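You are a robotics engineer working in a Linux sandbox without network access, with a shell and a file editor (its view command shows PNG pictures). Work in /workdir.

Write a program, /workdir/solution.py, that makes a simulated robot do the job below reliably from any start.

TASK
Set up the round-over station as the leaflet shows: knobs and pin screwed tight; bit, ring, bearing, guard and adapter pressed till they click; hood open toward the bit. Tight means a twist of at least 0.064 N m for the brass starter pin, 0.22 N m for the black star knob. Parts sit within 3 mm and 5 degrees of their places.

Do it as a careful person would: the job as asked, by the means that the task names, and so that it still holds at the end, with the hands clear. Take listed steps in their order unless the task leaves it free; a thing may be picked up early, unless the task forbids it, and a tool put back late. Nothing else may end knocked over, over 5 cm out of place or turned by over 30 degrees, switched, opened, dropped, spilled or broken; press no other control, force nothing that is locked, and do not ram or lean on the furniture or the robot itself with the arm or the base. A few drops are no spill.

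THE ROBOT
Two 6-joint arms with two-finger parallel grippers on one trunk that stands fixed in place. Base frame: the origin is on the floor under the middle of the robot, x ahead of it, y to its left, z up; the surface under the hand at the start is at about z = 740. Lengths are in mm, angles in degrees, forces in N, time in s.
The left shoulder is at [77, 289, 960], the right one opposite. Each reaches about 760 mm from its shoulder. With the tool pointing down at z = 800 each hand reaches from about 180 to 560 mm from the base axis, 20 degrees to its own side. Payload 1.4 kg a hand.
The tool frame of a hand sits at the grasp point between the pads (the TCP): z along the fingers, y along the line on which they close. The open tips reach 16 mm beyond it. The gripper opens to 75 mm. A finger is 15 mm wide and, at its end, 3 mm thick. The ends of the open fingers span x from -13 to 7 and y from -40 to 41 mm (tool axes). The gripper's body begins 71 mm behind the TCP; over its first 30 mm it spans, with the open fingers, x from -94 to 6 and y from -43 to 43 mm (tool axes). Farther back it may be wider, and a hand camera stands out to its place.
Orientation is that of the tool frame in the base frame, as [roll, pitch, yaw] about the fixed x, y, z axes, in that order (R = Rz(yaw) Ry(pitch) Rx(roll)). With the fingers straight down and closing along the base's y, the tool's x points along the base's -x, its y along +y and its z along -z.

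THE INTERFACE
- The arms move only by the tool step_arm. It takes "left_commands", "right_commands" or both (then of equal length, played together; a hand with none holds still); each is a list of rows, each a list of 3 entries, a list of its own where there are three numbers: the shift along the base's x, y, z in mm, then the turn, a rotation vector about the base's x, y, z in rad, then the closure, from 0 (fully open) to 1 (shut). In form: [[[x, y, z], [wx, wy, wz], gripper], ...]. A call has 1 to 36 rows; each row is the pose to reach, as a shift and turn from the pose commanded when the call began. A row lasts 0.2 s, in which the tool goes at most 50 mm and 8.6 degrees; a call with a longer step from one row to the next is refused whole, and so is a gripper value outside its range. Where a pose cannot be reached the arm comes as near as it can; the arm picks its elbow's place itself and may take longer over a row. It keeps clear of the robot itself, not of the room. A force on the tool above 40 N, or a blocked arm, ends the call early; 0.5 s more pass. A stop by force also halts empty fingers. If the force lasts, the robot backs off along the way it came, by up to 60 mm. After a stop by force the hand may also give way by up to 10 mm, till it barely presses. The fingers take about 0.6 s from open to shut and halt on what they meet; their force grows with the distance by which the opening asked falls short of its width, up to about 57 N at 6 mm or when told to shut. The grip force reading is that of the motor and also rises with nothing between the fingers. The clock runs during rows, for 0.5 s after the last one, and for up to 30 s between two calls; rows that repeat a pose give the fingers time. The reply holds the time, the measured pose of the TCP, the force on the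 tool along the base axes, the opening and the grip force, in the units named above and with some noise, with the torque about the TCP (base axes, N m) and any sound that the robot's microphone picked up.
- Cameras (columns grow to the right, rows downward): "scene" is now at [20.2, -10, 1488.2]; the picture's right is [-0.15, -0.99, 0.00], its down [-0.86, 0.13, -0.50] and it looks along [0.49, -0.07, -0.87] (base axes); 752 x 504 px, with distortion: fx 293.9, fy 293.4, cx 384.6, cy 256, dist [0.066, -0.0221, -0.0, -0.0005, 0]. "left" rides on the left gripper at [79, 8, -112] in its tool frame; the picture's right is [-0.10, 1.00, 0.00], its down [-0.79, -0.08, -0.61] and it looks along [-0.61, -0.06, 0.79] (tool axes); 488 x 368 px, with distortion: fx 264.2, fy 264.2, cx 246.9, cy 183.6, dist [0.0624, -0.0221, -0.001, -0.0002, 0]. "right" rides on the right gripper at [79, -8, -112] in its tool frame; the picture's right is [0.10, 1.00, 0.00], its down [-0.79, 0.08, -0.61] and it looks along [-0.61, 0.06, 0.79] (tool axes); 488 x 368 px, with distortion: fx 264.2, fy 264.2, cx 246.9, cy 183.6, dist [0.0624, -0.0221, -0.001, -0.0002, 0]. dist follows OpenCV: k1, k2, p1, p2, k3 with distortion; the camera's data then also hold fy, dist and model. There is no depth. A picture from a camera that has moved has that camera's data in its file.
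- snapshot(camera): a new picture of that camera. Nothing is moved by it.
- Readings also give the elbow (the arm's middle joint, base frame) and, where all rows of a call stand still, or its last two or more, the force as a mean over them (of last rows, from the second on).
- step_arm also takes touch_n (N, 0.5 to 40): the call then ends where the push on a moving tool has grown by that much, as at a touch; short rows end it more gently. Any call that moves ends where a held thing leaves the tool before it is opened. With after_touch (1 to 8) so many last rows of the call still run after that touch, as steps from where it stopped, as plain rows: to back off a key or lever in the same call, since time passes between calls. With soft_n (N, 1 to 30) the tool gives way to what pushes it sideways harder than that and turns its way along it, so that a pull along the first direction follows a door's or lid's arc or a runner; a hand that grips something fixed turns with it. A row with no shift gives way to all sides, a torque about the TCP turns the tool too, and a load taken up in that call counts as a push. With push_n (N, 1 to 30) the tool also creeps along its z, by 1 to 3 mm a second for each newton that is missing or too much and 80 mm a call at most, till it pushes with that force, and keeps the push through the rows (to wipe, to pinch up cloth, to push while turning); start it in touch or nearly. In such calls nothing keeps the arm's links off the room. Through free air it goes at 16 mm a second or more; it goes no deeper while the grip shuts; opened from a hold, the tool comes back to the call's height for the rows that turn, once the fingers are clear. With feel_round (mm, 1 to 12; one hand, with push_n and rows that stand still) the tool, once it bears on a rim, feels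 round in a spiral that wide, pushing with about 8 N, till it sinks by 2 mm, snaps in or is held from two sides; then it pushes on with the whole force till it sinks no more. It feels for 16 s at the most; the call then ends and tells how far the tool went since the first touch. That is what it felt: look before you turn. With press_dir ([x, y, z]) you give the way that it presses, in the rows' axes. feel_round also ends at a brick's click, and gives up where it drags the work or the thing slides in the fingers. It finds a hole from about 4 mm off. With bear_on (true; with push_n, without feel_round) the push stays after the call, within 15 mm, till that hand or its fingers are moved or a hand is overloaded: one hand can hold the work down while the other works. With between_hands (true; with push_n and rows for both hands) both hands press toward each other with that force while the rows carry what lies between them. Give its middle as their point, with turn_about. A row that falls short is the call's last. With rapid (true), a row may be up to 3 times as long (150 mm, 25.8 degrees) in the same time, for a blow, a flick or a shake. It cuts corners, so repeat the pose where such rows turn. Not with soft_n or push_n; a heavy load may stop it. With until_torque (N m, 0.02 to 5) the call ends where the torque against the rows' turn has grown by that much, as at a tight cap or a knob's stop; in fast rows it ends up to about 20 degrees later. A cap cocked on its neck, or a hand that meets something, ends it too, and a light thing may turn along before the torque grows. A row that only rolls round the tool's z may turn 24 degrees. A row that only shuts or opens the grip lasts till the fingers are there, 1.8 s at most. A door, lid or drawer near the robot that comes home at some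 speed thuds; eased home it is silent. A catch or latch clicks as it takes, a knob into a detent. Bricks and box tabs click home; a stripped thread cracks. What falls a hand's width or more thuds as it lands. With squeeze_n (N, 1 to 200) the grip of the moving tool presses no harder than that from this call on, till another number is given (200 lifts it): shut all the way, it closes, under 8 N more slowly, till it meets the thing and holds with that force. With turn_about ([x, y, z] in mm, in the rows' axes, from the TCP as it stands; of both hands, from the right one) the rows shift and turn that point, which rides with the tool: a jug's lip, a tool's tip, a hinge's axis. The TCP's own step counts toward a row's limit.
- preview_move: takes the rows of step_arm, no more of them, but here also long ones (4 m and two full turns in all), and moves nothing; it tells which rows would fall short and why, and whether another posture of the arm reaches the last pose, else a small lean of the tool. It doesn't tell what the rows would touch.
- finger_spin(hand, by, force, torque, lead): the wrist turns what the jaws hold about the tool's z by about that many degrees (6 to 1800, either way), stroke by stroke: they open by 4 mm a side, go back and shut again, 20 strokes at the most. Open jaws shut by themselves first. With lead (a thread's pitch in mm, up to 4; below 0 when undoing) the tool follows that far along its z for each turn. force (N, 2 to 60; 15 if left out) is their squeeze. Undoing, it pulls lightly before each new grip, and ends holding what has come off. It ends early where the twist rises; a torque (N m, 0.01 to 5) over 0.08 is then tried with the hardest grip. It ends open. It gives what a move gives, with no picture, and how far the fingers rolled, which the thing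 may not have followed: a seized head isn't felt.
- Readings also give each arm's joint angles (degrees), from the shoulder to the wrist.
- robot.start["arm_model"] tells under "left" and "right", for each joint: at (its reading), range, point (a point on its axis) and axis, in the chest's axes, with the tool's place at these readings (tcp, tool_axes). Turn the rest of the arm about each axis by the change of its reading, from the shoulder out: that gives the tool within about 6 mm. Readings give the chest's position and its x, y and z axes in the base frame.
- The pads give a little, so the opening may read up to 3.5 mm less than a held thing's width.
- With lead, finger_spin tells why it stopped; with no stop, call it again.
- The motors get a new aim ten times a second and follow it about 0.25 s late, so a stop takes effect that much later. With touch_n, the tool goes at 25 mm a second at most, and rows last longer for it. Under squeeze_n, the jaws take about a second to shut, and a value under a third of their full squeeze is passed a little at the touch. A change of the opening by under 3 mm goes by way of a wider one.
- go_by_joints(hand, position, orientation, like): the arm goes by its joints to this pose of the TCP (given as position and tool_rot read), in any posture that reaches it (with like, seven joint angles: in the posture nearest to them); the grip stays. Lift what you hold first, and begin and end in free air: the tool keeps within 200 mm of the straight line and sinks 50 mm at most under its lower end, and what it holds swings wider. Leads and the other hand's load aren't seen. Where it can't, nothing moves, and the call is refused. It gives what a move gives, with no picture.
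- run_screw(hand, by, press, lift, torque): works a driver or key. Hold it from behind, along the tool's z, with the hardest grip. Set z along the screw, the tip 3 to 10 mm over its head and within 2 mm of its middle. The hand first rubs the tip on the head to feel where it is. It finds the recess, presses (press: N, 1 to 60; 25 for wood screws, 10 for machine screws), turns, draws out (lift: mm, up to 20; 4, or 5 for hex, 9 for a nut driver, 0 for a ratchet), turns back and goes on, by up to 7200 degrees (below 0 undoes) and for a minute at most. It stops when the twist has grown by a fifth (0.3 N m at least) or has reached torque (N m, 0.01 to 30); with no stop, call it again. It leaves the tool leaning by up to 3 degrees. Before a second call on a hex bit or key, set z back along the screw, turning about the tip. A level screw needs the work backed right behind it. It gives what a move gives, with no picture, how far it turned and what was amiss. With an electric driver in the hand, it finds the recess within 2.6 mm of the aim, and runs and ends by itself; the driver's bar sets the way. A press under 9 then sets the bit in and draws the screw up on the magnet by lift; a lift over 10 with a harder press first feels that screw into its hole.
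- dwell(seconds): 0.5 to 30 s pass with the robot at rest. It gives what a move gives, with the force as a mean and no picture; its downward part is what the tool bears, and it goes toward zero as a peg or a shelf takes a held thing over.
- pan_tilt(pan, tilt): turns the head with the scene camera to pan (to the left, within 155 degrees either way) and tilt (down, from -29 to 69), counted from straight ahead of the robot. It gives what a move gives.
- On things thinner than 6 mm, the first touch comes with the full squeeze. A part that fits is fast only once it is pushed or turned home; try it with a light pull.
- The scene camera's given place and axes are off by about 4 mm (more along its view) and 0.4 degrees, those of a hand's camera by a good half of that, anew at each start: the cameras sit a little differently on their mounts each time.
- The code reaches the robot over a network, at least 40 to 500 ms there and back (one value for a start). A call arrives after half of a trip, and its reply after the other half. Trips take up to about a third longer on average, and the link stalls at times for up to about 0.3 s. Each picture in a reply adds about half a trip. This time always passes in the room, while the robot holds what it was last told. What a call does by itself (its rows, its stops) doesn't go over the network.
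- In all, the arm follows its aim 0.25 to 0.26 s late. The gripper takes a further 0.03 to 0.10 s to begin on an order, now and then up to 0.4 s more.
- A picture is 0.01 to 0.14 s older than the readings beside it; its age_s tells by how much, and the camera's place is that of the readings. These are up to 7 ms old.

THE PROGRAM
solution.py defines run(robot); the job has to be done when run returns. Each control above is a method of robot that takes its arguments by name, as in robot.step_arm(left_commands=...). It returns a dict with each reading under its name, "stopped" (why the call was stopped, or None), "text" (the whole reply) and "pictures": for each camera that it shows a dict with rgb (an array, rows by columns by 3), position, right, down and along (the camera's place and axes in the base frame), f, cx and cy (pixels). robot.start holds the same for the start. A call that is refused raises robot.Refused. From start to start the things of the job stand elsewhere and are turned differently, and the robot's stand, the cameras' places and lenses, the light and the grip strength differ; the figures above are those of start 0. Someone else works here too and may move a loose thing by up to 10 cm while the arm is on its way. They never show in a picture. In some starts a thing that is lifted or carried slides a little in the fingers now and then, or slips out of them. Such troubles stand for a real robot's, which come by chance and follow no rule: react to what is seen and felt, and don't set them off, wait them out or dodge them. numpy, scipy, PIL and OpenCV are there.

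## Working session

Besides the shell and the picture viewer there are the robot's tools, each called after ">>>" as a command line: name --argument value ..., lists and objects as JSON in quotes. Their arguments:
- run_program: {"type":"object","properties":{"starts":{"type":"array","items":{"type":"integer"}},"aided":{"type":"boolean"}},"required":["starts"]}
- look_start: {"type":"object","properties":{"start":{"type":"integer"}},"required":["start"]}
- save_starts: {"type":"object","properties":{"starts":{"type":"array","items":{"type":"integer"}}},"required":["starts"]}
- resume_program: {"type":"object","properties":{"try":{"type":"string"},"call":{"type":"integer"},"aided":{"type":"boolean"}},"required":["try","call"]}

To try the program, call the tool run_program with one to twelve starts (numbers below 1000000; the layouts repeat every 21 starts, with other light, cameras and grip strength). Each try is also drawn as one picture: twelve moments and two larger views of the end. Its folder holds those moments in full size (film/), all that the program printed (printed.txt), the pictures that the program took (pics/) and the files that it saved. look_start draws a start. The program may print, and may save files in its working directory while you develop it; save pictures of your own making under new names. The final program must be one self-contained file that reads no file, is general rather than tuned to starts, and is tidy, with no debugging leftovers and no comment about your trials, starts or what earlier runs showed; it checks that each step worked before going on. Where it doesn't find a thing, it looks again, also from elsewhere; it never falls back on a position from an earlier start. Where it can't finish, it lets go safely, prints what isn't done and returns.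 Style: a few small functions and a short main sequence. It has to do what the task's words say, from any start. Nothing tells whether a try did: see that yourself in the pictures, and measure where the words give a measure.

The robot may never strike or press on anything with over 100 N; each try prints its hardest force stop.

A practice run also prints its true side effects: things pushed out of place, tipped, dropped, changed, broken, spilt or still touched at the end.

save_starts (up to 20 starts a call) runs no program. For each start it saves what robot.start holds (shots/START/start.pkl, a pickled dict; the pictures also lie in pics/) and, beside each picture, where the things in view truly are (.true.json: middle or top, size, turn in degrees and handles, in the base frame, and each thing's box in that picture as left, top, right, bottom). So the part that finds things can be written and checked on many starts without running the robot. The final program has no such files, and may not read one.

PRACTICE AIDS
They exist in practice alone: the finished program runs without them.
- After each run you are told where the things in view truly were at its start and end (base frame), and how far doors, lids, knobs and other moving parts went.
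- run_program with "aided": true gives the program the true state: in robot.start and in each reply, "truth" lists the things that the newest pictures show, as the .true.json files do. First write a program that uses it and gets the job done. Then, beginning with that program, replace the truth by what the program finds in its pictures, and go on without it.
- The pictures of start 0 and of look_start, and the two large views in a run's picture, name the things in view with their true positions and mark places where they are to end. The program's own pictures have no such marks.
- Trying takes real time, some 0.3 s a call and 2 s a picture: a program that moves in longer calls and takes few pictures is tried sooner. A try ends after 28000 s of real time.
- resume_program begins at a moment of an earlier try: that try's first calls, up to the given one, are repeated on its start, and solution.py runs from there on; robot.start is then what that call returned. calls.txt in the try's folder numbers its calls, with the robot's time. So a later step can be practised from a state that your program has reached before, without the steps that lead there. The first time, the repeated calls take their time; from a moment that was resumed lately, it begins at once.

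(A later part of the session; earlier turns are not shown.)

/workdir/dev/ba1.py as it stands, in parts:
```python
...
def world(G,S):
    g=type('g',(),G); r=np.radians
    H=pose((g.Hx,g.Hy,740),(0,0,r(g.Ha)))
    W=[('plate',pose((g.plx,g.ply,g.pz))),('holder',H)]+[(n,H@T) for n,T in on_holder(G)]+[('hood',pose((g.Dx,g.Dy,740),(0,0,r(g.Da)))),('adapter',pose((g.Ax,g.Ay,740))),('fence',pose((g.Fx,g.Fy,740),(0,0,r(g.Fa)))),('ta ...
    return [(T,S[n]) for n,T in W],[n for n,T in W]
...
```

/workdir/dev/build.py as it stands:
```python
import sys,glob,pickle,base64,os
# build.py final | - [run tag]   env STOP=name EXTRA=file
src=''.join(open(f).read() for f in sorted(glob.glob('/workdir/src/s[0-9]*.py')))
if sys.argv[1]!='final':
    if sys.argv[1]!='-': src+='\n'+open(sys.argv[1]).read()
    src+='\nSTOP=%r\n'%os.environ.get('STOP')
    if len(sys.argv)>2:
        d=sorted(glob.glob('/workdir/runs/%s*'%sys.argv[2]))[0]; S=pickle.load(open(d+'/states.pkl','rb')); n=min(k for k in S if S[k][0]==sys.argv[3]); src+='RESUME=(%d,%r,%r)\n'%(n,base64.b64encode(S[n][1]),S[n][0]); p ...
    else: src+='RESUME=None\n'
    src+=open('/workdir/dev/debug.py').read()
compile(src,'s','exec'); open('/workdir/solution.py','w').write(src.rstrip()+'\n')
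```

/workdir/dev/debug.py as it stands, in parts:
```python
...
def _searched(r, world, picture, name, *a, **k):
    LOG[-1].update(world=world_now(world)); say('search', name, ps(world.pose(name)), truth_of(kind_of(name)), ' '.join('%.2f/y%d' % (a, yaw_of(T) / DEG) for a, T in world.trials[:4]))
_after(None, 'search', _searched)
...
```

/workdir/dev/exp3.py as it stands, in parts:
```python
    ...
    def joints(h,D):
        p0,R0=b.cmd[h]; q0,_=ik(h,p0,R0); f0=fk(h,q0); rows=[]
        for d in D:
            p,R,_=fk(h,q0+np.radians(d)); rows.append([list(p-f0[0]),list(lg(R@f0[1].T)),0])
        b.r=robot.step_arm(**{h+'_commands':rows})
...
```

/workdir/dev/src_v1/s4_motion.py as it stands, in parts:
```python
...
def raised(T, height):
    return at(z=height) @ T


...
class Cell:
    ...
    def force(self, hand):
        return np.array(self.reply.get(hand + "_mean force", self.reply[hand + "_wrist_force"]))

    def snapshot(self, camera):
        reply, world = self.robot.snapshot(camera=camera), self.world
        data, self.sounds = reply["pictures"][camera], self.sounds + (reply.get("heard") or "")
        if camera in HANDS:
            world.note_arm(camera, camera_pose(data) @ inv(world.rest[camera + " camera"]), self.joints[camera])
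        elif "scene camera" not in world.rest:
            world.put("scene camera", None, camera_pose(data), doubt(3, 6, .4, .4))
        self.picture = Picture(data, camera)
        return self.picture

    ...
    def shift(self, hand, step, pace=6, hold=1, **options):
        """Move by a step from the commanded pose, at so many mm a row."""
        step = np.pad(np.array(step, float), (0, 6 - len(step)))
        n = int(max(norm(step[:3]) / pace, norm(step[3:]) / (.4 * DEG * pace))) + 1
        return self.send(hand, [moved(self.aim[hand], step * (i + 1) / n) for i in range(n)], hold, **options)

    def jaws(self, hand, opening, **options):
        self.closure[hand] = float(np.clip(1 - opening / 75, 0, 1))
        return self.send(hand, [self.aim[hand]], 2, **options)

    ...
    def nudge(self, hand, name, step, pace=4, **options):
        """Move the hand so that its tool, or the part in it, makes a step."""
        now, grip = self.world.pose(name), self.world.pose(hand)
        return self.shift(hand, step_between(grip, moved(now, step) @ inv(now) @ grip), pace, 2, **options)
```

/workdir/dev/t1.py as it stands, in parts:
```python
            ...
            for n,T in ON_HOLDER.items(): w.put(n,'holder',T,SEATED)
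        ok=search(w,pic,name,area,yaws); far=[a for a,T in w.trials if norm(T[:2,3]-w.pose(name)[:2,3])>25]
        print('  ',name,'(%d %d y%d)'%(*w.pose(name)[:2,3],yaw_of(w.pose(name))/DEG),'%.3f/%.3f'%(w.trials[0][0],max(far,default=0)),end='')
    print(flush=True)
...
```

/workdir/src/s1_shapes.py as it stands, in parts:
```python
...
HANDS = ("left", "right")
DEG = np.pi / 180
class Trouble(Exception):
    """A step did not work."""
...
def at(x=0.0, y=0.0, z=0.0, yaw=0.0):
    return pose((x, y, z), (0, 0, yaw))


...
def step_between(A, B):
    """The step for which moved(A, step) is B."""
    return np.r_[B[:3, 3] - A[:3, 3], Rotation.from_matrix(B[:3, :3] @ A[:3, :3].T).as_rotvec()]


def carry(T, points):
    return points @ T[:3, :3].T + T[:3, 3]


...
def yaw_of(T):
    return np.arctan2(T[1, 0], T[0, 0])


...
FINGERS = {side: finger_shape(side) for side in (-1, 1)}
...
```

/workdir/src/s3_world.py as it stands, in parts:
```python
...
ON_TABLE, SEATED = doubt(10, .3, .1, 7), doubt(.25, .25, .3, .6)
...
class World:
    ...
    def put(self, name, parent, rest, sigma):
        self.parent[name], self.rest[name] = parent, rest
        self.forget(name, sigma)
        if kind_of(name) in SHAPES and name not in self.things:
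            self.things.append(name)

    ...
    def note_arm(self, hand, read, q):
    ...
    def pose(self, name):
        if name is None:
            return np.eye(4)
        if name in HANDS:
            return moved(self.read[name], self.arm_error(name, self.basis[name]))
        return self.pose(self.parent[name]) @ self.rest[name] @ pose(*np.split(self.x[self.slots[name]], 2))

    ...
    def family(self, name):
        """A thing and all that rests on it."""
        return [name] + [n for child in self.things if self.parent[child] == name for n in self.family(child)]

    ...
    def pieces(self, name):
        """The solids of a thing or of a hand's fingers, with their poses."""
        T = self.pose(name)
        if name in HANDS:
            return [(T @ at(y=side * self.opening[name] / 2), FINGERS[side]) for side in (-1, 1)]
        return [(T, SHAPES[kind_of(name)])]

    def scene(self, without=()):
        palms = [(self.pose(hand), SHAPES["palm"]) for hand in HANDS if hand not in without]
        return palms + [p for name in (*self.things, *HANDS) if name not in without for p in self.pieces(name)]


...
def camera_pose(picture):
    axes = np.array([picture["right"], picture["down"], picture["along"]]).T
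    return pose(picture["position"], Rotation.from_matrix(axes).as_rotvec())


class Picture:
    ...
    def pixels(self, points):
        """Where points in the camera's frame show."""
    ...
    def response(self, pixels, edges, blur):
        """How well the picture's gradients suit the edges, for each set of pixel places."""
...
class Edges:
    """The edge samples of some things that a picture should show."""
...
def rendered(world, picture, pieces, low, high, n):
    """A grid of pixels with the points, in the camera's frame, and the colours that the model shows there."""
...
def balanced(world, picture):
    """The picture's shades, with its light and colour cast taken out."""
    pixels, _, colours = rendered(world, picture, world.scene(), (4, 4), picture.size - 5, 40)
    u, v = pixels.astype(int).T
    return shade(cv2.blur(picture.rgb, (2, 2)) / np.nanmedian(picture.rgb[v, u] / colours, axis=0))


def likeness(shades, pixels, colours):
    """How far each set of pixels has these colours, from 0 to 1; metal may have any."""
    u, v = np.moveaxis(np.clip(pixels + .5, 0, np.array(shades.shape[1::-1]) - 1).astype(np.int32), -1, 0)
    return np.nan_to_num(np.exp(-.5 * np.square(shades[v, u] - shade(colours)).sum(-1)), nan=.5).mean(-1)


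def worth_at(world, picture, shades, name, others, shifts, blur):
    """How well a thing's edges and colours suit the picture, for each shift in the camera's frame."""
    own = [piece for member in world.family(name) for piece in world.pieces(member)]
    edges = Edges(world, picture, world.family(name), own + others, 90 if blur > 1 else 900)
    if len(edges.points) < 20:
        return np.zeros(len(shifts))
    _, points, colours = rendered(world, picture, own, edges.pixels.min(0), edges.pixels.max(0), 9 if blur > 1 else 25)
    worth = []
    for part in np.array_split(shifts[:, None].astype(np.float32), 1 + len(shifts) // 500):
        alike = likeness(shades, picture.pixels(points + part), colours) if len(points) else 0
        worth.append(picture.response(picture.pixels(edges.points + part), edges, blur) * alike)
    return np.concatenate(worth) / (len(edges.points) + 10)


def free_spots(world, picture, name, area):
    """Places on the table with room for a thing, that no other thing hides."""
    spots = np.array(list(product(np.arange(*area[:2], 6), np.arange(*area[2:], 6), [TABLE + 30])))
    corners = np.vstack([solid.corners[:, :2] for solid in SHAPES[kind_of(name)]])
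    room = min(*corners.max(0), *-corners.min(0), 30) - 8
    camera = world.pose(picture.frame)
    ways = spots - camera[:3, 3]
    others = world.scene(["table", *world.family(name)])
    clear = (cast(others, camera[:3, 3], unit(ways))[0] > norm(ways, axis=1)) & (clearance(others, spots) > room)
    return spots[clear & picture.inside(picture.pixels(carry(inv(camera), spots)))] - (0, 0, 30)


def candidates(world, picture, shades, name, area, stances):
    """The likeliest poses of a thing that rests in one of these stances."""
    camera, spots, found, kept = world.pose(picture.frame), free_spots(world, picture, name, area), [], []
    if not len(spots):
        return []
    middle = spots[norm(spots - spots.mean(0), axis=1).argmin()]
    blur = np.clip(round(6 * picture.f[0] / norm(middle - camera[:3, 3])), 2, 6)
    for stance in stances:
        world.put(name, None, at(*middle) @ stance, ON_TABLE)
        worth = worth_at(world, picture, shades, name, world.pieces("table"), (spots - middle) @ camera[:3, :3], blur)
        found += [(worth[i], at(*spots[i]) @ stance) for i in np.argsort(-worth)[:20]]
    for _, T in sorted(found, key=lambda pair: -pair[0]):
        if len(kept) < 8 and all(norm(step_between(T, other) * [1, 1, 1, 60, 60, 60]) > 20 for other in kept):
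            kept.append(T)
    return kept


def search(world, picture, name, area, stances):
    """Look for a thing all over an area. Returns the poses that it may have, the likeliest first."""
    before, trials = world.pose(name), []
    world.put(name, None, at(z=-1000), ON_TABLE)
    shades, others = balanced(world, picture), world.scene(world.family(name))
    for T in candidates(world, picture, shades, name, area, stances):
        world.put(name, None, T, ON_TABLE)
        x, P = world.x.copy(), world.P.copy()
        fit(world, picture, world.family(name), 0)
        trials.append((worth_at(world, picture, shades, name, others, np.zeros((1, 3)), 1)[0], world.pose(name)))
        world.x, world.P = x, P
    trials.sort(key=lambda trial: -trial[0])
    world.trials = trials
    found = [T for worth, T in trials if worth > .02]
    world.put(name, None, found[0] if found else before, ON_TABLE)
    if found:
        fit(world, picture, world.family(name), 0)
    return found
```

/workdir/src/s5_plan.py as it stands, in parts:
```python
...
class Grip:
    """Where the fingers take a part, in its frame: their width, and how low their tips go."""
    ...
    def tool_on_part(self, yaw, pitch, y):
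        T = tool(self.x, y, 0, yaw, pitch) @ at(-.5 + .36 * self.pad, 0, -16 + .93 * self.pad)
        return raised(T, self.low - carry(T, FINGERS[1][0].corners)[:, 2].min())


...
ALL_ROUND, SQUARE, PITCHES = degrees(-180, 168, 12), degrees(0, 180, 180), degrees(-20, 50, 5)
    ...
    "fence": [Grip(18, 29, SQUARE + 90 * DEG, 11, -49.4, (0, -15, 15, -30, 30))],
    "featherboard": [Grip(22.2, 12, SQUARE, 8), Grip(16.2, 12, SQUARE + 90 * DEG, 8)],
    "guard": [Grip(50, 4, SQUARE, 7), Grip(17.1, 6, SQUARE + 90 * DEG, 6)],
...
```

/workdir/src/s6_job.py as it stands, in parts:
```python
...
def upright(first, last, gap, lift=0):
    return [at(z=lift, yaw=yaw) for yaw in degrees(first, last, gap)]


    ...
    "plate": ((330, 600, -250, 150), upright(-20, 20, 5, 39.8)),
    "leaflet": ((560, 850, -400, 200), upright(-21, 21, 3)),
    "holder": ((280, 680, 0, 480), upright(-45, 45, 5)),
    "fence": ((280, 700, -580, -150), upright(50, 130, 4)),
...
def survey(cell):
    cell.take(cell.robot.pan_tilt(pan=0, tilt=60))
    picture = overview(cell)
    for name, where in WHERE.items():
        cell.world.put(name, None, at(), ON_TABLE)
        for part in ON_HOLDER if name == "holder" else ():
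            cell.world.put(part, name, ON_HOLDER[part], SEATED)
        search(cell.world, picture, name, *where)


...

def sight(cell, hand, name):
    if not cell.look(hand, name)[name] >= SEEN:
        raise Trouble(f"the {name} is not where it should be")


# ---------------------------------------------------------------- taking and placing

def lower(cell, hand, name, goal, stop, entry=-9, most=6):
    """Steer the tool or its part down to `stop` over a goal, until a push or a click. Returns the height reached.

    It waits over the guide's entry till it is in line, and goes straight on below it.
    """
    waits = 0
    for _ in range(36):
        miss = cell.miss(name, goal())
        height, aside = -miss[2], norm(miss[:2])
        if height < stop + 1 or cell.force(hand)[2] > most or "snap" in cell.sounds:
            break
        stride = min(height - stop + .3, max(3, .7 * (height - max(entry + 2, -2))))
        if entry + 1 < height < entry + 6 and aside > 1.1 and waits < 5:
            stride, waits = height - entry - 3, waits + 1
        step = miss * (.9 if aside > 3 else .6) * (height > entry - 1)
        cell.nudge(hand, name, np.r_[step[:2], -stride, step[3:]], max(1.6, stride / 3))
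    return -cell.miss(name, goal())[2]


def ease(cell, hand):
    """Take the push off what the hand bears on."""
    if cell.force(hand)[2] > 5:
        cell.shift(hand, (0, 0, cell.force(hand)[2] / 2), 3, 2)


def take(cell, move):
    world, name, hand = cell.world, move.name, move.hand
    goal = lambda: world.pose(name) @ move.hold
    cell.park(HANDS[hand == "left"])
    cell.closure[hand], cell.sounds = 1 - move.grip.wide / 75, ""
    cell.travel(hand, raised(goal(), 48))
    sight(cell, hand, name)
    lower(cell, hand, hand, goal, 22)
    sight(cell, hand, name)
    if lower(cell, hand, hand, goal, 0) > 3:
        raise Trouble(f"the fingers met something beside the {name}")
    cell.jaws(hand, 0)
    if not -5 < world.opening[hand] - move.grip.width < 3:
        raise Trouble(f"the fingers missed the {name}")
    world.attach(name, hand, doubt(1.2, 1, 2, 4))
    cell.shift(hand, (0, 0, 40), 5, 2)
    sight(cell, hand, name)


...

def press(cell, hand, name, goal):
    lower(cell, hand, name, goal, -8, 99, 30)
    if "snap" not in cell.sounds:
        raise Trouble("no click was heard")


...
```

```bash
cd /workdir; python3 - <<'E'
p='src/s3_world.py'; s=open(p).read()
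a=s.index('def worth_at'); b=s.index('def free_spots')
s=s[:a]+'''def looks_of(world, picture, name, others, most):
    """A thing's visible edges, and points on its faces with their colours."""
    own = [piece for member in world.family(name) for piece in world.pieces(member)]
    edges = Edges(world, picture, world.family(name), own + others, most)
    if len(edges.points) < 20:
        return edges, [], []
    return edges, *rendered(world, picture, own, edges.pixels.min(0), edges.pixels.max(0), int(most ** .5))[1:]


def evidence(world, picture, shades, name):
    """How many of a thing's edges show sharply in the picture, their share, and how far its colours match."""
    edges, points, colours = looks_of(world, picture, name, world.scene(world.family(name)), 900)
    if not len(points):
        return 0, 0, 0
    edges.steps *= 0
    profiles, offsets = picture.profiles(edges, 4)
    sharp = profiles[:, abs(offsets) <= 1].max(1) - np.median(profiles, 1) > 3.5
    return sharp.sum(), sharp.mean(), likeness(shades, picture.pixels(points), colours)


'''+s[b:]
s=s.replace('''        worth = worth_at(world, picture, shades, name, world.pieces("table"), (spots - middle) @ camera[:3, :3], blur)
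        found += [(worth[i], at(*spots[i]) @ stance) for i in np.argsort(-worth)[:20]]
''','''        edges, points, colours = looks_of(world, picture, name, world.pieces("table"), 90)
        if len(points):
            worth = np.concatenate([picture.response(picture.pixels(edges.points + part), edges, blur)
                                    * likeness(shades, picture.pixels(points + part), colours)
                                    for part in np.array_split(shifts, 1 + len(shifts) // 500)]) / len(edges.points)
            found += [(worth[i], at(*spots[i]) @ stance) for i in np.argsort(-worth)[:20]]
''')
s=s.replace('''    for stance in stances:
        world.put(name, None, at(*middle)''','''    shifts = ((spots - middle) @ camera[:3, :3])[:, None].astype(np.float32)
    for stance in stances:
        world.put(name, None, at(*middle)''').replace("len(kept) < 8","len(kept) < 10")
s=s.replace("shades, others = balanced(world, picture), world.scene(world.family(name))","shades = balanced(world, picture)")
s=s.replace('''        trials.append((worth_at(world, picture, shades, name, others, np.zeros((1, 3)), 1)[0], world.pose(name)))
''','''        count, share, alike = evidence(world, picture, shades, name)
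        trials.append((count * (2 - 1 / (share + .01)) * alike, world.pose(name), share, alike))
''').replace("found = [T for worth, T in trials if worth > .02]","found = [T for worth, T, share, alike in trials if worth > 0 and alike > .2]")
open(p,'w').write(s)

p='src/s4_motion.py'; s=open(p).read()
s=s.replace('''        if camera in HANDS:
            world.note_arm(camera, camera_pose(data) @ inv(world.rest[camera + " camera"]), self.joints[camera])
        elif "scene camera" not in world.rest:''','''        if camera + " camera" not in world.rest:''')
open(p,'w').write(s)

p='src/s5_plan.py'; s=open(p).read()
s=s.replace("return raised(T, self.low - carry(T, FINGERS[1][0].corners)[:, 2].min())","return raised(T, self.low - carry(T, np.array([(6.5, 0, 16), (-5, 0, 16), (-13, 0, 8)]))[:, 2].min())")
s=s.replace('[Grip(22.2, 12, SQUARE, 8), Grip(16.2, 12, SQUARE + 90 * DEG, 8)]','[Grip(22.2, 13, SQUARE, 8), Grip(16.2, 13, SQUARE + 90 * DEG, 8)]')
open(p,'w').write(s)

p='src/s6_job.py'; s=open(p).read()
a=s.index('def lower'); b=s.index('def ease')
s=s[:a]+'''def lower(cell, hand, name, goal, stop, entry=-9, most=6):
    """Steer the tool or its part down to `stop` over a goal, until a push or a click. Returns the height reached.

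    It waits over the guide's entry till it is in line, and goes straight on from there.
    """
    waits = 0
    for _ in range(36):
        miss = cell.miss(name, goal())
        height, aside = -miss[2], norm(miss[:2])
        if abs(height - stop) < (.8 if stop < 5 else 2) or cell.force(hand)[2] > most or "snap" in cell.sounds:
            break
        stride = min(height - stop, max(3, .7 * (height - max(entry + 2, -2))))
        if entry + 1 < height < entry + 6 and aside > .8 and waits < 5:
            stride, waits = height - entry - 3, waits + 1
        step = miss * (.9 if aside > 3 else .6) * (height > entry + 1)
        cell.nudge(hand, name, np.r_[step[:2], -stride, step[3:]], max(1.6, stride / 3))
    return -cell.miss(name, goal())[2]


'''+s[b:]
a=s.index('    sight(cell, hand, name)\n    lower(cell, hand, name, beside'); b=s.index('def press(')
s=s[:a]+'''    sight(cell, hand, name)
    for attempt in range(8):
        lower(cell, hand, name, beside, place.entry + 9)
        sight(cell, hand, name)
        over = cell.aim[hand]
        lower(cell, hand, name, goal, -4, place.entry, 5 + attempt / 2)
        if "snap" in cell.sounds:
            return
        sight(cell, hand, name)
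        miss = cell.miss(name, goal())
        if -miss[2] < max(place.short + 1.3, place.entry - 2.5) and norm(miss[:2]) < 2:
            return
        cell.shift(hand, step_between(cell.aim[hand], raised(over, 2)), 3, 2)
    raise Trouble(f"the {name} does not go in")


'''+s[b:]
s=s.replace('''        raise Trouble(f"the fingers missed the {name}")''','''        cell.jaws(hand, move.grip.wide)
        raise Trouble(f"the fingers missed the {name}")''')
open(p,'w').write(s)
p='dev/debug.py'; s=open(p).read()
s=s.replace("' '.join('%.2f/y%d' % (a, yaw_of(T) / DEG) for a, T in world.trials[:4])","' '.join('%d/%.2f/%.2f/y%d' % (a, s, l, yaw_of(T) / DEG) for a, T, s, l in world.trials[:3])")
open(p,'w').write(s)
p='dev/t1.py'; s=open(p).read()
s=s.replace("far=[a for a,T in w.trials if","far=[(a,s_,l) for a,T,s_,l in w.trials if").replace("'%.3f/%.3f'%(w.trials[0][0],max(far,default=0))","'%d/%.2f/%.2f vs %d/%.2f/%.2f'%(w.trials[0][0],*w.trials[0][2:],*max(far,default=(0,0,0)))")
open(p,'w').write(s)
E
cd dev; (python3 t1.py 013_start2 013_start1 007_start12 > /tmp/a.txt 2>&1 &  python3 t1.py 007_start5 007_start7 007_start15 > /tmp/b.txt 2>&1; wait); cat /tmp/a.txt /tmp/b.txt; python3 build.py -
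```

```text
013_start2 [(' hood', [359.0, -217.0], 20.0), ('apter', [546.0, -312.0], 13.0)]
   plate (496 -74 y0) 517/0.95/0.92 vs -97/0.33/0.51   leaflet (738 -34 y-1) 135/0.99/0.78 vs 32/0.63/0.70   holder (501 209 y-18) 437/0.94/0.55 vs 16/0.54/0.21   fence (512 -405 y88) 278/0.93/0.45 vs 55/0.58/0.45   adapter (549 -306 y0) 60/0.93/0.42 vs 0/0.00/0.00   hood (360 -211 y26) 172/0.93/0.81 vs 0/0.00/0.00
013_start1 [(' hood', [294.0, -234.0], -6.0), ('apter', [547.0, -343.0], -28.0)]
   plate (443 -125 y0) 457/0.95/0.81 vs -184/0.23/0.58   leaflet (691 -261 y4) 132/0.99/0.76 vs 40/0.66/0.69   holder (421 169 y-3) 422/0.92/0.55 vs 2/0.50/0.29   fence (464 -429 y84) 245/0.88/0.46 vs 18/0.52/0.45   adapter (549 -335 y0) 58/0.97/0.39 vs 0/0.00/0.00   hood (294 -226 y-4) 119/0.85/0.75 vs 0/0.00/0.00
007_start12 [(' hood', [459.0, -186.0], 2.0), ('apter', [531.0, -182.0], 5.0)]
   plate (486 20 y0) 532/0.95/0.94 vs 0/0.00/0.00   leaflet (716 -90 y-9) 134/1.00/0.76 vs 44/0.68/0.69   holder (515 303 y-3) 447/0.94/0.56 vs 62/0.62/0.27   fence (483 -288 y84) 235/0.86/0.46 vs -92/0.34/0.46   adapter (523 -182 y0) 42/0.88/0.33 vs 0/0.00/0.00   hood (452 -187 y-2) 135/0.89/0.78 vs 38/0.61/0.73
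007_start5 [(' hood', [343.0, -217.0], -24.0), ('apter', [586.0, -214.0], -30.0)]
   plate (442 -27 y0) 508/0.95/0.90 vs 0/0.00/0.00   leaflet (688 -98 y1) 133/1.00/0.76 vs 22/0.57/0.78   holder (442 231 y8) 390/0.86/0.59 vs 13/0.51/0.34   fence (393 -341 y88) 234/0.86/0.45 vs 18/0.52/0.45   adapter (582 -207 y0) 48/0.90/0.37 vs 0/0.00/0.00   hood (340 -212 y-25) 138/0.90/0.77 vs 0/0.00/0.00
007_start7 [(' hood', [284.0, -233.0], 8.0), ('apter', [581.0, -327.0], 34.0)]
   plate (437 -138 y0) 477/0.95/0.84 vs 0/0.00/0.00   leaflet (688 -269 y6) 109/0.95/0.70 vs 99/0.91/0.69   holder (478 165 y1) 419/0.91/0.56 vs -23/0.44/0.27   fence (441 -442 y91) 284/0.95/0.44 vs -3/0.48/0.44   adapter (575 -331 y0) 60/0.93/0.42 vs 0/0.00/0.00   hood (279 -236 y9) 144/0.92/0.68 vs 0/0.00/0.00
007_start15 [(' hood', [312.0, -231.0], -3.0), ('apter', [562.0, -346.0], 32.0)]
   plate (437 -132 y0) 467/0.94/0.86 vs 0/0.00/0.00   leaflet (675 -106 y-2) 131/0.99/0.77 vs 45/0.68/0.68   holder (500 136 y4) 481/0.95/0.59 vs 61/0.60/0.33   fence (521 -465 y91) 286/0.96/0.44 vs -12/0.44/0.47   adapter (557 -346 y0) 80/0.98/0.50 vs 0/0.00/0.00   hood (307 -231 y-1) 172/0.94/0.81 vs 0/0.00/0.00
```

```bash
cd /workdir; python3 - <<'E'
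p='src/s3_world.py'; s=open(p).read()
s=s.replace("if worth > 0 and alike > .2]","if share > .72 and alike > .2]")
open(p,'w').write(s)
p='src/s6_job.py'; s=open(p).read()
s=s.replace('''    "leaflet": ((560, 850, -400, 200), upright(-21, 21, 3)),
''','''    "leaflet": ((560, 850, -400, 150), upright(-21, 21, 3)),
    "other leaflet": ((560, 850, 150, 800), upright(-21, 21, 3)),
''').replace("cell.world.put(name, None, at(), ON_TABLE)\n        for part","cell.world.put(name, None, at(z=-1000), ON_TABLE)\n        for part")
open(p,'w').write(s)
E
cd dev; python3 build.py -
```

```text
(no output)
```

>>> run_program --starts '[0,2,3,4,5,7,8,12,13,16]' --aided true

```text
start 0: the program ran to its end; ended at 1372 s after 526 calls; force stops 0; side effects: dust hood is still touched; picture: runs/018_start0/film.png
truly, at the start (base frame, mm): aluminium fence middle [552.0, -369.0, 769.0], turned 4.0 degrees; grey dust hood middle [360.0, -235.0, 767.0], turned -78.0 degrees; yellow featherboard middle [523.0, 307.0, 786.0], turned -83.0 degrees; yellow featherboard middle [533.0, 225.0, 786.0], turned -83.0 degrees; yellow round-over bit middle [334.0, 290.0, 769.0], turned -83.0 degrees; red insert ring middle [452.0, 297.0, 769.0], turned -83.0 degrees; guide bearing middle [346.0, 195.0, 767.0], turned -83.0 degrees; brass starter pin middle [340.0, 242.0, 769.0], turned -83.0 degrees; orange bit guard middle [463.0, 218.0, 777.0], turned -83.0 degrees; blue hose adapter middle [605.0, -148.0, 762.0], turned -111.0 degrees; black star knob middle [388.0, 289.0, 786.0], turned -83.0 degrees; black star knob middle [398.0, 209.0, 786.0], turned -83.0 degrees; drilled bit holder middle [435.0, 254.0, 763.0], turned -83.0 degrees; brown slat middle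 [513.0, 407.0, 760.0], turned 0.0 degrees; red slat middle [513.0, 440.0, 760.0], turned 0.0 degrees
truly, at the end (base frame, mm): aluminium fence middle [493.0, -30.0, 809.0], turned -90.0 degrees; grey dust hood middle [216.0, -444.0, 976.0], turned -88.0 degrees; yellow featherboard middle [523.0, 307.0, 786.0], turned -83.0 degrees; yellow featherboard middle [533.0, 225.0, 786.0], turned -83.0 degrees; yellow round-over bit middle [440.0, -30.0, 771.0], turned -89.0 degrees; red insert ring middle [440.0, -30.0, 776.0], turned -126.0 degrees; guide bearing middle [440.0, -30.0, 791.0], turned -140.0 degrees; brass starter pin middle [390.0, -95.0, 791.0], turned -127.0 degrees; orange bit guard middle [463.0, 218.0, 777.0], turned -83.0 degrees; blue hose adapter middle [605.0, -148.0, 762.0], turned -111.0 degrees; black star knob middle [508.0, 70.0, 814.0], turned -131.0 degrees; black star knob middle [508.0, -130.0, 814.0], turned -140.0 degrees; red slat middle [513.0, 440.0, 760.0], turned 0.0 degrees; brown slat middle [513.0, 407.0, 760.0], turned 0.0 degrees; cream slat middle [513.0, 473.0, 760.0], turned 0.0 degrees; brown slat middle [513.0, 506.0, 760.0], turned 0.0 degrees
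the hood is not where it should be
ble(f"the {name} is not where it should be")
<run_path>.Trouble: the hood is not where it should be

start 2: the program ran to its end; ended at 1365 s after 546 calls; force stops 0; side effects: dust hood is still touched; picture: runs/018_start2/film.png
truly, at the start (base frame, mm): aluminium fence middle [508.0, -427.0, 769.0], turned -2.0 degrees; grey dust hood middle [359.0, -217.0, 767.0], turned -70.0 degrees; yellow featherboard middle [598.0, 214.0, 786.0], turned -108.0 degrees; yellow featherboard middle [572.0, 136.0, 786.0], turned -108.0 degrees; yellow round-over bit middle [421.0, 280.0, 769.0], turned -108.0 degrees; red insert ring middle [530.0, 236.0, 769.0], turned -108.0 degrees; guide bearing middle [390.0, 189.0, 767.0], turned -108.0 degrees; brass starter pin middle [405.0, 235.0, 769.0], turned -108.0 degrees; orange bit guard middle [506.0, 159.0, 777.0], turned -108.0 degrees; blue hose adapter middle [546.0, -312.0, 762.0], turned -77.0 degrees; black star knob middle [469.0, 256.0, 786.0], turned -108.0 degrees; black star knob middle [444.0, 180.0, 786.0], turned -108.0 degrees; cream slat middle [563.0, 423.0, 760.0], turned 0.0 degrees; red slat middle [563.0, 390.0, 760.0], turned 0.0 degrees; brown slat middle [563.0, 456.0, 760.0], turned 0.0 degrees; brown slat middle [563.0, 357.0, 760.0], turned 0.0 degrees
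truly, at the end (base frame, mm): aluminium fence middle [543.0, -80.0, 809.0], turned -90.0 degrees; grey dust hood middle [233.0, -444.0, 975.0], turned 11.0 degrees; yellow featherboard middle [598.0, 214.0, 786.0], turned -108.0 degrees; yellow featherboard middle [572.0, 136.0, 786.0], turned -108.0 degrees; yellow round-over bit middle [490.0, -80.0, 771.0], turned -89.0 degrees; red insert ring middle [490.0, -80.0, 776.0], turned -126.0 degrees; guide bearing middle [490.0, -80.0, 791.0], turned -128.0 degrees; brass starter pin middle [440.0, -145.0, 791.0], turned -139.0 degrees; orange bit guard middle [506.0, 159.0, 777.0], turned -108.0 degrees; blue hose adapter middle [546.0, -312.0, 762.0], turned -77.0 degrees; black star knob middle [558.0, 20.0, 814.0], turned -149.0 degrees; black star knob middle [558.0, -180.0, 814.0], turned 179.0 degrees; cream slat middle [563.0, 423.0, 760.0], turned 0.0 degrees; brown slat middle [563.0, 456.0, 760.0], turned 0.0 degrees; red slat middle [563.0, 390.0, 760.0], turned 0.0 degrees; red slat middle [563.0, 489.0, 760.0], turned 0.0 degrees
the hood does not go in
 insert
    raise Trouble(f"the {name} does not go in")
<run_path>.Trouble: the hood does not go in

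start 3: the program ran to its end; ended at 1396 s after 589 calls; force stops 0; side effects: dust hood is still touched; picture: runs/018_start3/film.png
truly, at the start (base frame, mm): aluminium fence middle [543.0, -368.0, 769.0], turned 2.0 degrees; grey dust hood middle [363.0, -249.0, 767.0], turned -65.0 degrees; yellow featherboard middle [614.0, 259.0, 786.0], turned -110.0 degrees; yellow featherboard middle [585.0, 182.0, 786.0], turned -110.0 degrees; yellow round-over bit middle [438.0, 331.0, 769.0], turned -110.0 degrees; red insert ring middle [546.0, 283.0, 769.0], turned -110.0 degrees; guide bearing middle [405.0, 241.0, 767.0], turned -110.0 degrees; brass starter pin middle [422.0, 286.0, 769.0], turned -110.0 degrees; orange bit guard middle [520.0, 207.0, 777.0], turned -110.0 degrees; blue hose adapter middle [626.0, -182.0, 762.0], turned -63.0 degrees; black star knob middle [486.0, 305.0, 786.0], turned -110.0 degrees; black star knob middle [459.0, 230.0, 786.0], turned -110.0 degrees; red slat middle [513.0, 440.0, 760.0], turned 0.0 degrees; cream slat middle [513.0, 473.0, 760.0], turned 0.0 degrees; brown slat middle [513.0, 407.0, 760.0], turned 0.0 degrees; brown slat middle [513.0, 506.0, 760.0], turned 0.0 degrees
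truly, at the end (base frame, mm): aluminium fence middle [493.0, -30.0, 809.0], turned -90.0 degrees; grey dust hood middle [227.0, -445.0, 974.0], turned -89.0 degrees; yellow featherboard middle [614.0, 259.0, 786.0], turned -110.0 degrees; yellow featherboard middle [585.0, 182.0, 786.0], turned -110.0 degrees; yellow round-over bit middle [440.0, -30.0, 771.0], turned -88.0 degrees; red insert ring middle [440.0, -30.0, 776.0], turned -139.0 degrees; guide bearing middle [440.0, -30.0, 792.0], turned -145.0 degrees; brass starter pin middle [390.0, -95.0, 791.0], turned 175.0 degrees; orange bit guard middle [520.0, 207.0, 777.0], turned -110.0 degrees; blue hose adapter middle [626.0, -182.0, 762.0], turned -63.0 degrees; black star knob middle [508.0, 70.0, 814.0], turned -131.0 degrees; black star knob middle [508.0, -130.0, 814.0], turned -171.0 degrees; red slat middle [513.0, 440.0, 760.0], turned 0.0 degrees; brown slat middle [513.0, 407.0, 760.0], turned 0.0 degrees; cream slat middle [513.0, 473.0, 760.0], turned 0.0 degrees; brown slat middle [513.0, 506.0, 760.0], turned 0.0 degrees
the hood is not where it should be
ble(f"the {name} is not where it should be")
<run_path>.Trouble: the hood is not where it should be

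start 4: the program ran to its end; ended at 619 s after 223 calls; force stops 0; side effects: none; picture: runs/018_start4/film.png
truly, at the start (base frame, mm): aluminium fence middle [522.0, -370.0, 769.0], turned 0.0 degrees; grey dust hood middle [327.0, -206.0, 767.0], turned -77.0 degrees; yellow featherboard middle [626.0, 277.0, 786.0], turned -87.0 degrees; yellow featherboard middle [630.0, 195.0, 786.0], turned -87.0 degrees; yellow round-over bit middle [437.0, 276.0, 769.0], turned -87.0 degrees; red insert ring middle [555.0, 273.0, 769.0], turned -87.0 degrees; guide bearing middle [441.0, 180.0, 767.0], turned -87.0 degrees; brass starter pin middle [439.0, 228.0, 769.0], turned -87.0 degrees; orange bit guard middle [560.0, 193.0, 777.0], turned -87.0 degrees; black star knob middle [491.0, 270.0, 786.0], turned -87.0 degrees; black star knob middle [495.0, 190.0, 786.0], turned -87.0 degrees; red slat middle [513.0, 440.0, 760.0], turned 0.0 degrees; brown slat middle [513.0, 407.0, 760.0], turned 0.0 degrees; cream slat middle [513.0, 473.0, 760.0], turned 0.0 degrees; brown slat middle [513.0, 506.0, 760.0], turned 0.0 degrees; slotted slat holder middle [513.0, 489.0, 747.0], turned -90.0 degrees
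truly, at the end (base frame, mm): aluminium fence middle [411.0, -350.0, 769.0], turned -12.0 degrees; grey dust hood middle [327.0, -206.0, 767.0], turned -77.0 degrees; yellow featherboard middle [626.0, 277.0, 786.0], turned -87.0 degrees; yellow featherboard middle [630.0, 195.0, 786.0], turned -87.0 degrees; yellow round-over bit middle [440.0, -30.0, 771.0], turned -90.0 degrees; red insert ring middle [440.0, -30.0, 776.0], turned -128.0 degrees; guide bearing middle [440.0, -30.0, 791.0], turned -139.0 degrees; brass starter pin middle [390.0, -95.0, 791.0], turned -125.0 degrees; orange bit guard middle [560.0, 193.0, 777.0], turned -87.0 degrees; blue hose adapter middle [527.0, -276.0, 762.0], turned -72.0 degrees; black star knob middle [491.0, 270.0, 786.0], turned -87.0 degrees; black star knob middle [495.0, 190.0, 786.0], turned -87.0 degrees; red slat middle [513.0, 440.0, 760.0], turned 0.0 degrees; cream slat middle [513.0, 473.0, 760.0], turned 0.0 degrees; brown slat middle [513.0, 407.0, 760.0], turned 0.0 degrees; brown slat middle [513.0, 506.0, 760.0], turned 0.0 degrees
the right hand stopped on its way: stopped in row 12 (right hand): the held thing left the tool; the commanded pose is now the measured one
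ed in row 12 (right hand): the held thing left the tool; the commanded pose is now the measured one

start 5: the program ran to its end; ended at 1691 s after 728 calls; force stops 0; side effects: none; picture: runs/018_start5/film.png
truly, at the start (base frame, mm): aluminium fence middle [394.0, -364.0, 769.0], turned -1.0 degrees; grey dust hood middle [343.0, -217.0, 767.0], turned -114.0 degrees; yellow featherboard middle [529.0, 282.0, 786.0], turned -81.0 degrees; yellow featherboard middle [542.0, 201.0, 786.0], turned -81.0 degrees; yellow round-over bit middle [341.0, 259.0, 769.0], turned -81.0 degrees; red insert ring middle [459.0, 270.0, 769.0], turned -81.0 degrees; guide bearing middle [356.0, 165.0, 767.0], turned -81.0 degrees; brass starter pin middle [348.0, 212.0, 769.0], turned -81.0 degrees; orange bit guard middle [472.0, 191.0, 777.0], turned -81.0 degrees; blue hose adapter middle [586.0, -214.0, 762.0], turned -120.0 degrees; black star knob middle [395.0, 260.0, 786.0], turned -81.0 degrees; black star knob middle [408.0, 181.0, 786.0], turned -81.0 degrees; red slat middle [513.0, 440.0, 760.0], turned 0.0 degrees; brown slat middle [513.0, 407.0, 760.0], turned 0.0 degrees; cream slat middle [513.0, 473.0, 760.0], turned 0.0 degrees; brown slat middle [513.0, 506.0, 760.0], turned 0.0 degrees
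truly, at the end (base frame, mm): aluminium fence middle [492.0, -30.0, 809.0], turned -90.0 degrees; grey dust hood middle [496.0, -29.0, 807.0], turned -90.0 degrees; yellow featherboard middle [454.0, 63.0, 830.0], turned -90.0 degrees; yellow featherboard middle [454.0, -122.0, 830.0], turned -90.0 degrees; yellow round-over bit middle [440.0, -30.0, 771.0], turned -89.0 degrees; red insert ring middle [440.0, -30.0, 776.0], turned -114.0 degrees; guide bearing middle [440.0, -30.0, 791.0], turned -53.0 degrees; brass starter pin middle [390.0, -95.0, 791.0], turned -114.0 degrees; orange bit guard middle [436.0, -30.0, 829.0], turned -90.0 degrees; blue hose adapter middle [496.0, -29.0, 839.0], turned -146.0 degrees; black star knob middle [508.0, 70.0, 814.0], turned -133.0 degrees; black star knob middle [508.0, -130.0, 814.0], turned -133.0 degrees; red slat middle [513.0, 440.0, 760.0], turned 0.0 degrees; cream slat middle [513.0, 473.0, 760.0], turned 0.0 degrees; brown slat middle [513.0, 407.0, 760.0], turned 0.0 degrees; brown slat middle [513.0, 506.0, 760.0], turned 0.0 degrees
the left featherboard is not where it should be

start 7: the program ran to its end; ended at 1645 s after 662 calls; force stops 0; side effects: none; picture: runs/018_start7/film.png
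truly, at the start (base frame, mm): aluminium fence middle [447.0, -455.0, 769.0], turned 2.0 degrees; grey dust hood middle [284.0, -233.0, 767.0], turned -82.0 degrees; yellow featherboard middle [573.0, 216.0, 786.0], turned -88.0 degrees; yellow featherboard middle [576.0, 134.0, 786.0], turned -88.0 degrees; yellow round-over bit middle [384.0, 216.0, 769.0], turned -88.0 degrees; red insert ring middle [502.0, 212.0, 769.0], turned -88.0 degrees; guide bearing middle [387.0, 120.0, 767.0], turned -88.0 degrees; brass starter pin middle [385.0, 168.0, 769.0], turned -88.0 degrees; orange bit guard middle [506.0, 132.0, 777.0], turned -88.0 degrees; blue hose adapter middle [581.0, -327.0, 762.0], turned -56.0 degrees; black star knob middle [438.0, 210.0, 786.0], turned -88.0 degrees; black star knob middle [441.0, 130.0, 786.0], turned -88.0 degrees; brown slat middle [513.0, 406.0, 760.0], turned 0.0 degrees; cream slat middle [513.0, 373.0, 760.0], turned 0.0 degrees; red slat middle [513.0, 439.0, 760.0], turned 0.0 degrees; red slat middle [513.0, 340.0, 760.0], turned 0.0 degrees
truly, at the end (base frame, mm): aluminium fence middle [492.0, -130.0, 809.0], turned -90.0 degrees; grey dust hood middle [496.0, -130.0, 807.0], turned -90.0 degrees; yellow featherboard middle [454.0, -38.0, 830.0], turned -90.0 degrees; yellow featherboard middle [454.0, -222.0, 830.0], turned -90.0 degrees; yellow round-over bit middle [440.0, -130.0, 771.0], turned -102.0 degrees; red insert ring middle [440.0, -130.0, 776.0], turned -126.0 degrees; guide bearing middle [440.0, -130.0, 791.0], turned -89.0 degrees; brass starter pin middle [390.0, -195.0, 791.0], turned -128.0 degrees; orange bit guard middle [436.0, -130.0, 829.0], turned -90.0 degrees; blue hose adapter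 middle [496.0, -130.0, 839.0], turned -45.0 degrees; black star knob middle [508.0, -30.0, 814.0], turned -113.0 degrees; black star knob middle [508.0, -230.0, 814.0], turned -146.0 degrees; red slat middle [513.0, 439.0, 760.0], turned 0.0 degrees; cream slat middle [513.0, 472.0, 760.0], turned 0.0 degrees; brown slat middle [513.0, 406.0, 760.0], turned 0.0 degrees; cream slat middle [513.0, 373.0, 760.0], turned 0.0 degrees

start 8: the program ran to its end; ended at 220 s after 107 calls; force stops 0; side effects: guide bearing is still touched; picture: runs/018_start8/film.png
truly, at the start (base frame, mm): aluminium fence middle [440.0, -359.0, 769.0], turned -4.0 degrees; grey dust hood middle [334.0, -231.0, 767.0], turned -82.0 degrees; yellow featherboard middle [495.0, 251.0, 786.0], turned -88.0 degrees; yellow featherboard middle [497.0, 169.0, 786.0], turned -88.0 degrees; yellow round-over bit middle [305.0, 252.0, 769.0], turned -88.0 degrees; red insert ring middle [424.0, 248.0, 769.0], turned -88.0 degrees; guide bearing middle [308.0, 156.0, 767.0], turned -88.0 degrees; brass starter pin middle [307.0, 204.0, 769.0], turned -88.0 degrees; orange bit guard middle [427.0, 168.0, 777.0], turned -88.0 degrees; blue hose adapter middle [486.0, -213.0, 762.0], turned -90.0 degrees; black star knob middle [360.0, 246.0, 786.0], turned -88.0 degrees; black star knob middle [362.0, 166.0, 786.0], turned -88.0 degrees; red slat middle [513.0, 440.0, 760.0], turned 0.0 degrees; brown slat middle [513.0, 407.0, 760.0], turned 0.0 degrees; cream slat middle [513.0, 473.0, 760.0], turned 0.0 degrees; brown slat middle [513.0, 506.0, 760.0], turned 0.0 degrees
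truly, at the end (base frame, mm): aluminium fence middle [440.0, -359.0, 769.0], turned -4.0 degrees; grey dust hood middle [334.0, -231.0, 767.0], turned -82.0 degrees; yellow featherboard middle [495.0, 251.0, 786.0], turned -88.0 degrees; yellow featherboard middle [497.0, 169.0, 786.0], turned -88.0 degrees; yellow round-over bit middle [440.0, -30.0, 771.0], turned -89.0 degrees; red insert ring middle [440.0, -30.0, 776.0], turned -125.0 degrees; guide bearing middle [251.0, -458.0, 970.0], turned -168.0 degrees; brass starter pin middle [307.0, 204.0, 769.0], turned -88.0 degrees; orange bit guard middle [427.0, 168.0, 777.0], turned -88.0 degrees; blue hose adapter middle [486.0, -213.0, 762.0], turned -90.0 degrees; black star knob middle [360.0, 246.0, 786.0], turned -88.0 degrees; black star knob middle [362.0, 166.0, 786.0], turned -88.0 degrees; red slat middle [513.0, 440.0, 760.0], turned 0.0 degrees; cream slat middle [513.0, 473.0, 760.0], turned 0.0 degrees; brown slat middle [513.0, 407.0, 760.0], turned 0.0 degrees; brown slat middle [513.0, 506.0, 760.0], turned 0.0 degrees
no click was heard
 line 1220, in press
    raise Trouble("no click was heard")
<run_path>.Trouble: no click was heard

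start 12: the program ran to its end; ended at 1755 s after 755 calls; force stops 0; side effects: none; picture: runs/018_start12/film.png
truly, at the start (base frame, mm): aluminium fence middle [488.0, -303.0, 769.0], turned -5.0 degrees; grey dust hood middle [459.0, -186.0, 767.0], turned -88.0 degrees; yellow featherboard middle [614.0, 339.0, 786.0], turned -93.0 degrees; yellow featherboard middle [609.0, 257.0, 786.0], turned -93.0 degrees; yellow round-over bit middle [425.0, 356.0, 769.0], turned -93.0 degrees; red insert ring middle [542.0, 342.0, 769.0], turned -93.0 degrees; guide bearing middle [420.0, 260.0, 767.0], turned -93.0 degrees; brass starter pin middle [422.0, 308.0, 769.0], turned -93.0 degrees; orange bit guard middle [539.0, 262.0, 777.0], turned -93.0 degrees; blue hose adapter middle [531.0, -182.0, 762.0], turned -85.0 degrees; black star knob middle [478.0, 345.0, 786.0], turned -93.0 degrees; black star knob middle [474.0, 265.0, 786.0], turned -93.0 degrees; brown slat middle [563.0, 457.0, 760.0], turned 0.0 degrees; red slat middle [563.0, 490.0, 760.0], turned 0.0 degrees; cream slat middle [563.0, 523.0, 760.0], turned 0.0 degrees; brown slat middle [563.0, 556.0, 760.0], turned 0.0 degrees
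truly, at the end (base frame, mm): aluminium fence middle [543.0, 19.0, 809.0], turned -90.0 degrees; grey dust hood middle [547.0, 20.0, 807.0], turned -90.0 degrees; yellow featherboard middle [616.0, 340.0, 786.0], turned -93.0 degrees; yellow featherboard middle [505.0, -73.0, 830.0], turned -89.0 degrees; yellow round-over bit middle [490.0, 20.0, 771.0], turned -78.0 degrees; red insert ring middle [490.0, 20.0, 776.0], turned -139.0 degrees; guide bearing middle [490.0, 20.0, 791.0], turned -125.0 degrees; brass starter pin middle [440.0, -45.0, 791.0], turned -126.0 degrees; orange bit guard middle [539.0, 262.0, 777.0], turned -93.0 degrees; blue hose adapter middle [547.0, 20.0, 839.0], turned -62.0 degrees; black star knob middle [558.0, 120.0, 814.0], turned -118.0 degrees; black star knob middle [558.0, -80.0, 814.0], turned -146.0 degrees; drilled bit holder middle [518.0, 303.0, 763.0], turned -93.0 degrees; brown slat middle [563.0, 457.0, 760.0], turned 0.0 degrees; red slat middle [563.0, 490.0, 760.0], turned 0.0 degrees; cream slat middle [563.0, 523.0, 760.0], turned 0.0 degrees
the left featherboard is not where it should be
pped in row 1 (left hand): the held thing left the tool; the commanded pose is now the measured one

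start 13: the program ran to its end; ended at 3 s after 2 calls; force stops 0; side effects: none; picture: runs/018_start13/film.png
truly, at the start (base frame, mm): aluminium fence middle [407.0, -376.0, 769.0], turned 0.0 degrees; grey dust hood middle [356.0, -246.0, 767.0], turned -117.0 degrees; yellow featherboard middle [573.0, 320.0, 786.0], turned -81.0 degrees; yellow featherboard middle [586.0, 239.0, 786.0], turned -81.0 degrees; yellow round-over bit middle [384.0, 297.0, 769.0], turned -81.0 degrees; red insert ring middle [502.0, 308.0, 769.0], turned -81.0 degrees; guide bearing middle [400.0, 202.0, 767.0], turned -81.0 degrees; brass starter pin middle [392.0, 250.0, 769.0], turned -81.0 degrees; orange bit guard middle [516.0, 229.0, 777.0], turned -81.0 degrees; blue hose adapter middle [509.0, -253.0, 762.0], turned -113.0 degrees; black star knob middle [439.0, 298.0, 786.0], turned -81.0 degrees; black star knob middle [452.0, 219.0, 786.0], turned -81.0 degrees; red slat middle [513.0, 440.0, 760.0], turned 0.0 degrees; cream slat middle [513.0, 473.0, 760.0], turned 0.0 degrees; brown slat middle [513.0, 407.0, 760.0], turned 0.0 degrees; brown slat middle [513.0, 506.0, 760.0], turned 0.0 degrees
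truly, at the end (base frame, mm): aluminium fence middle [407.0, -376.0, 769.0], turned 0.0 degrees; grey dust hood middle [356.0, -246.0, 767.0], turned -117.0 degrees; yellow featherboard middle [573.0, 320.0, 786.0], turned -81.0 degrees; yellow featherboard middle [586.0, 239.0, 786.0], turned -81.0 degrees; yellow round-over bit middle [384.0, 297.0, 769.0], turned -81.0 degrees; red insert ring middle [502.0, 308.0, 769.0], turned -81.0 degrees; guide bearing middle [400.0, 202.0, 767.0], turned -81.0 degrees; brass starter pin middle [392.0, 250.0, 769.0], turned -81.0 degrees; orange bit guard middle [516.0, 229.0, 777.0], turned -81.0 degrees; blue hose adapter middle [509.0, -253.0, 762.0], turned -113.0 degrees; black star knob middle [439.0, 298.0, 786.0], turned -81.0 degrees; black star knob middle [452.0, 219.0, 786.0], turned -81.0 degrees; red slat middle [513.0, 440.0, 760.0], turned 0.0 degrees; brown slat middle [513.0, 407.0, 760.0], turned 0.0 degrees; cream slat middle [513.0, 473.0, 760.0], turned 0.0 degrees; brown slat middle [513.0, 506.0, 760.0], turned 0.0 degrees
thin_reach
    raise Trouble("a place is out of reach")
<run_path>.Trouble: a place is out of reach

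start 16: the program ran to its end; ended at 933 s after 376 calls; force stops 0; side effects: none; picture: runs/018_start16/film.png
truly, at the start (base frame, mm): aluminium fence middle [524.0, -419.0, 769.0], turned 7.0 degrees; grey dust hood middle [339.0, -236.0, 767.0], turned -55.0 degrees; yellow featherboard middle [546.0, 201.0, 786.0], turned -112.0 degrees; yellow featherboard middle [516.0, 125.0, 786.0], turned -112.0 degrees; yellow round-over bit middle [373.0, 278.0, 769.0], turned -112.0 degrees; red insert ring middle [480.0, 227.0, 769.0], turned -112.0 degrees; guide bearing middle [337.0, 189.0, 767.0], turned -112.0 degrees; brass starter pin middle [355.0, 234.0, 769.0], turned -112.0 degrees; orange bit guard middle [451.0, 152.0, 777.0], turned -112.0 degrees; blue hose adapter middle [639.0, -262.0, 762.0], turned -99.0 degrees; black star knob middle [420.0, 251.0, 786.0], turned -112.0 degrees; black star knob middle [390.0, 176.0, 786.0], turned -112.0 degrees; cream slat middle [563.0, 423.0, 760.0], turned 0.0 degrees; red slat middle [563.0, 390.0, 760.0], turned 0.0 degrees; brown slat middle [563.0, 456.0, 760.0], turned 0.0 degrees; brown slat middle [563.0, 357.0, 760.0], turned 0.0 degrees
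truly, at the end (base frame, mm): aluminium fence middle [543.0, -80.0, 809.0], turned -90.0 degrees; grey dust hood middle [339.0, -236.0, 767.0], turned -55.0 degrees; yellow featherboard middle [546.0, 201.0, 786.0], turned -112.0 degrees; yellow featherboard middle [516.0, 125.0, 786.0], turned -112.0 degrees; yellow round-over bit middle [490.0, -80.0, 771.0], turned -89.0 degrees; red insert ring middle [490.0, -80.0, 776.0], turned -126.0 degrees; guide bearing middle [490.0, -80.0, 791.0], turned -137.0 degrees; brass starter pin middle [440.0, -145.0, 791.0], turned -139.0 degrees; orange bit guard middle [451.0, 152.0, 777.0], turned -112.0 degrees; blue hose adapter middle [639.0, -262.0, 762.0], turned -99.0 degrees; black star knob middle [558.0, 20.0, 814.0], turned -116.0 degrees; black star knob middle [390.0, 176.0, 786.0], turned -112.0 degrees; brown slat middle [563.0, 456.0, 760.0], turned 0.0 degrees; cream slat middle [563.0, 423.0, 760.0], turned 0.0 degrees; red slat middle [563.0, 489.0, 760.0], turned 0.0 degrees; red slat middle [563.0, 390.0, 760.0], turned 0.0 degrees
the left knob is not where it should be
"the {name} is not where it should be")
<run_path>.Trouble: the left knob is not where it should be
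```

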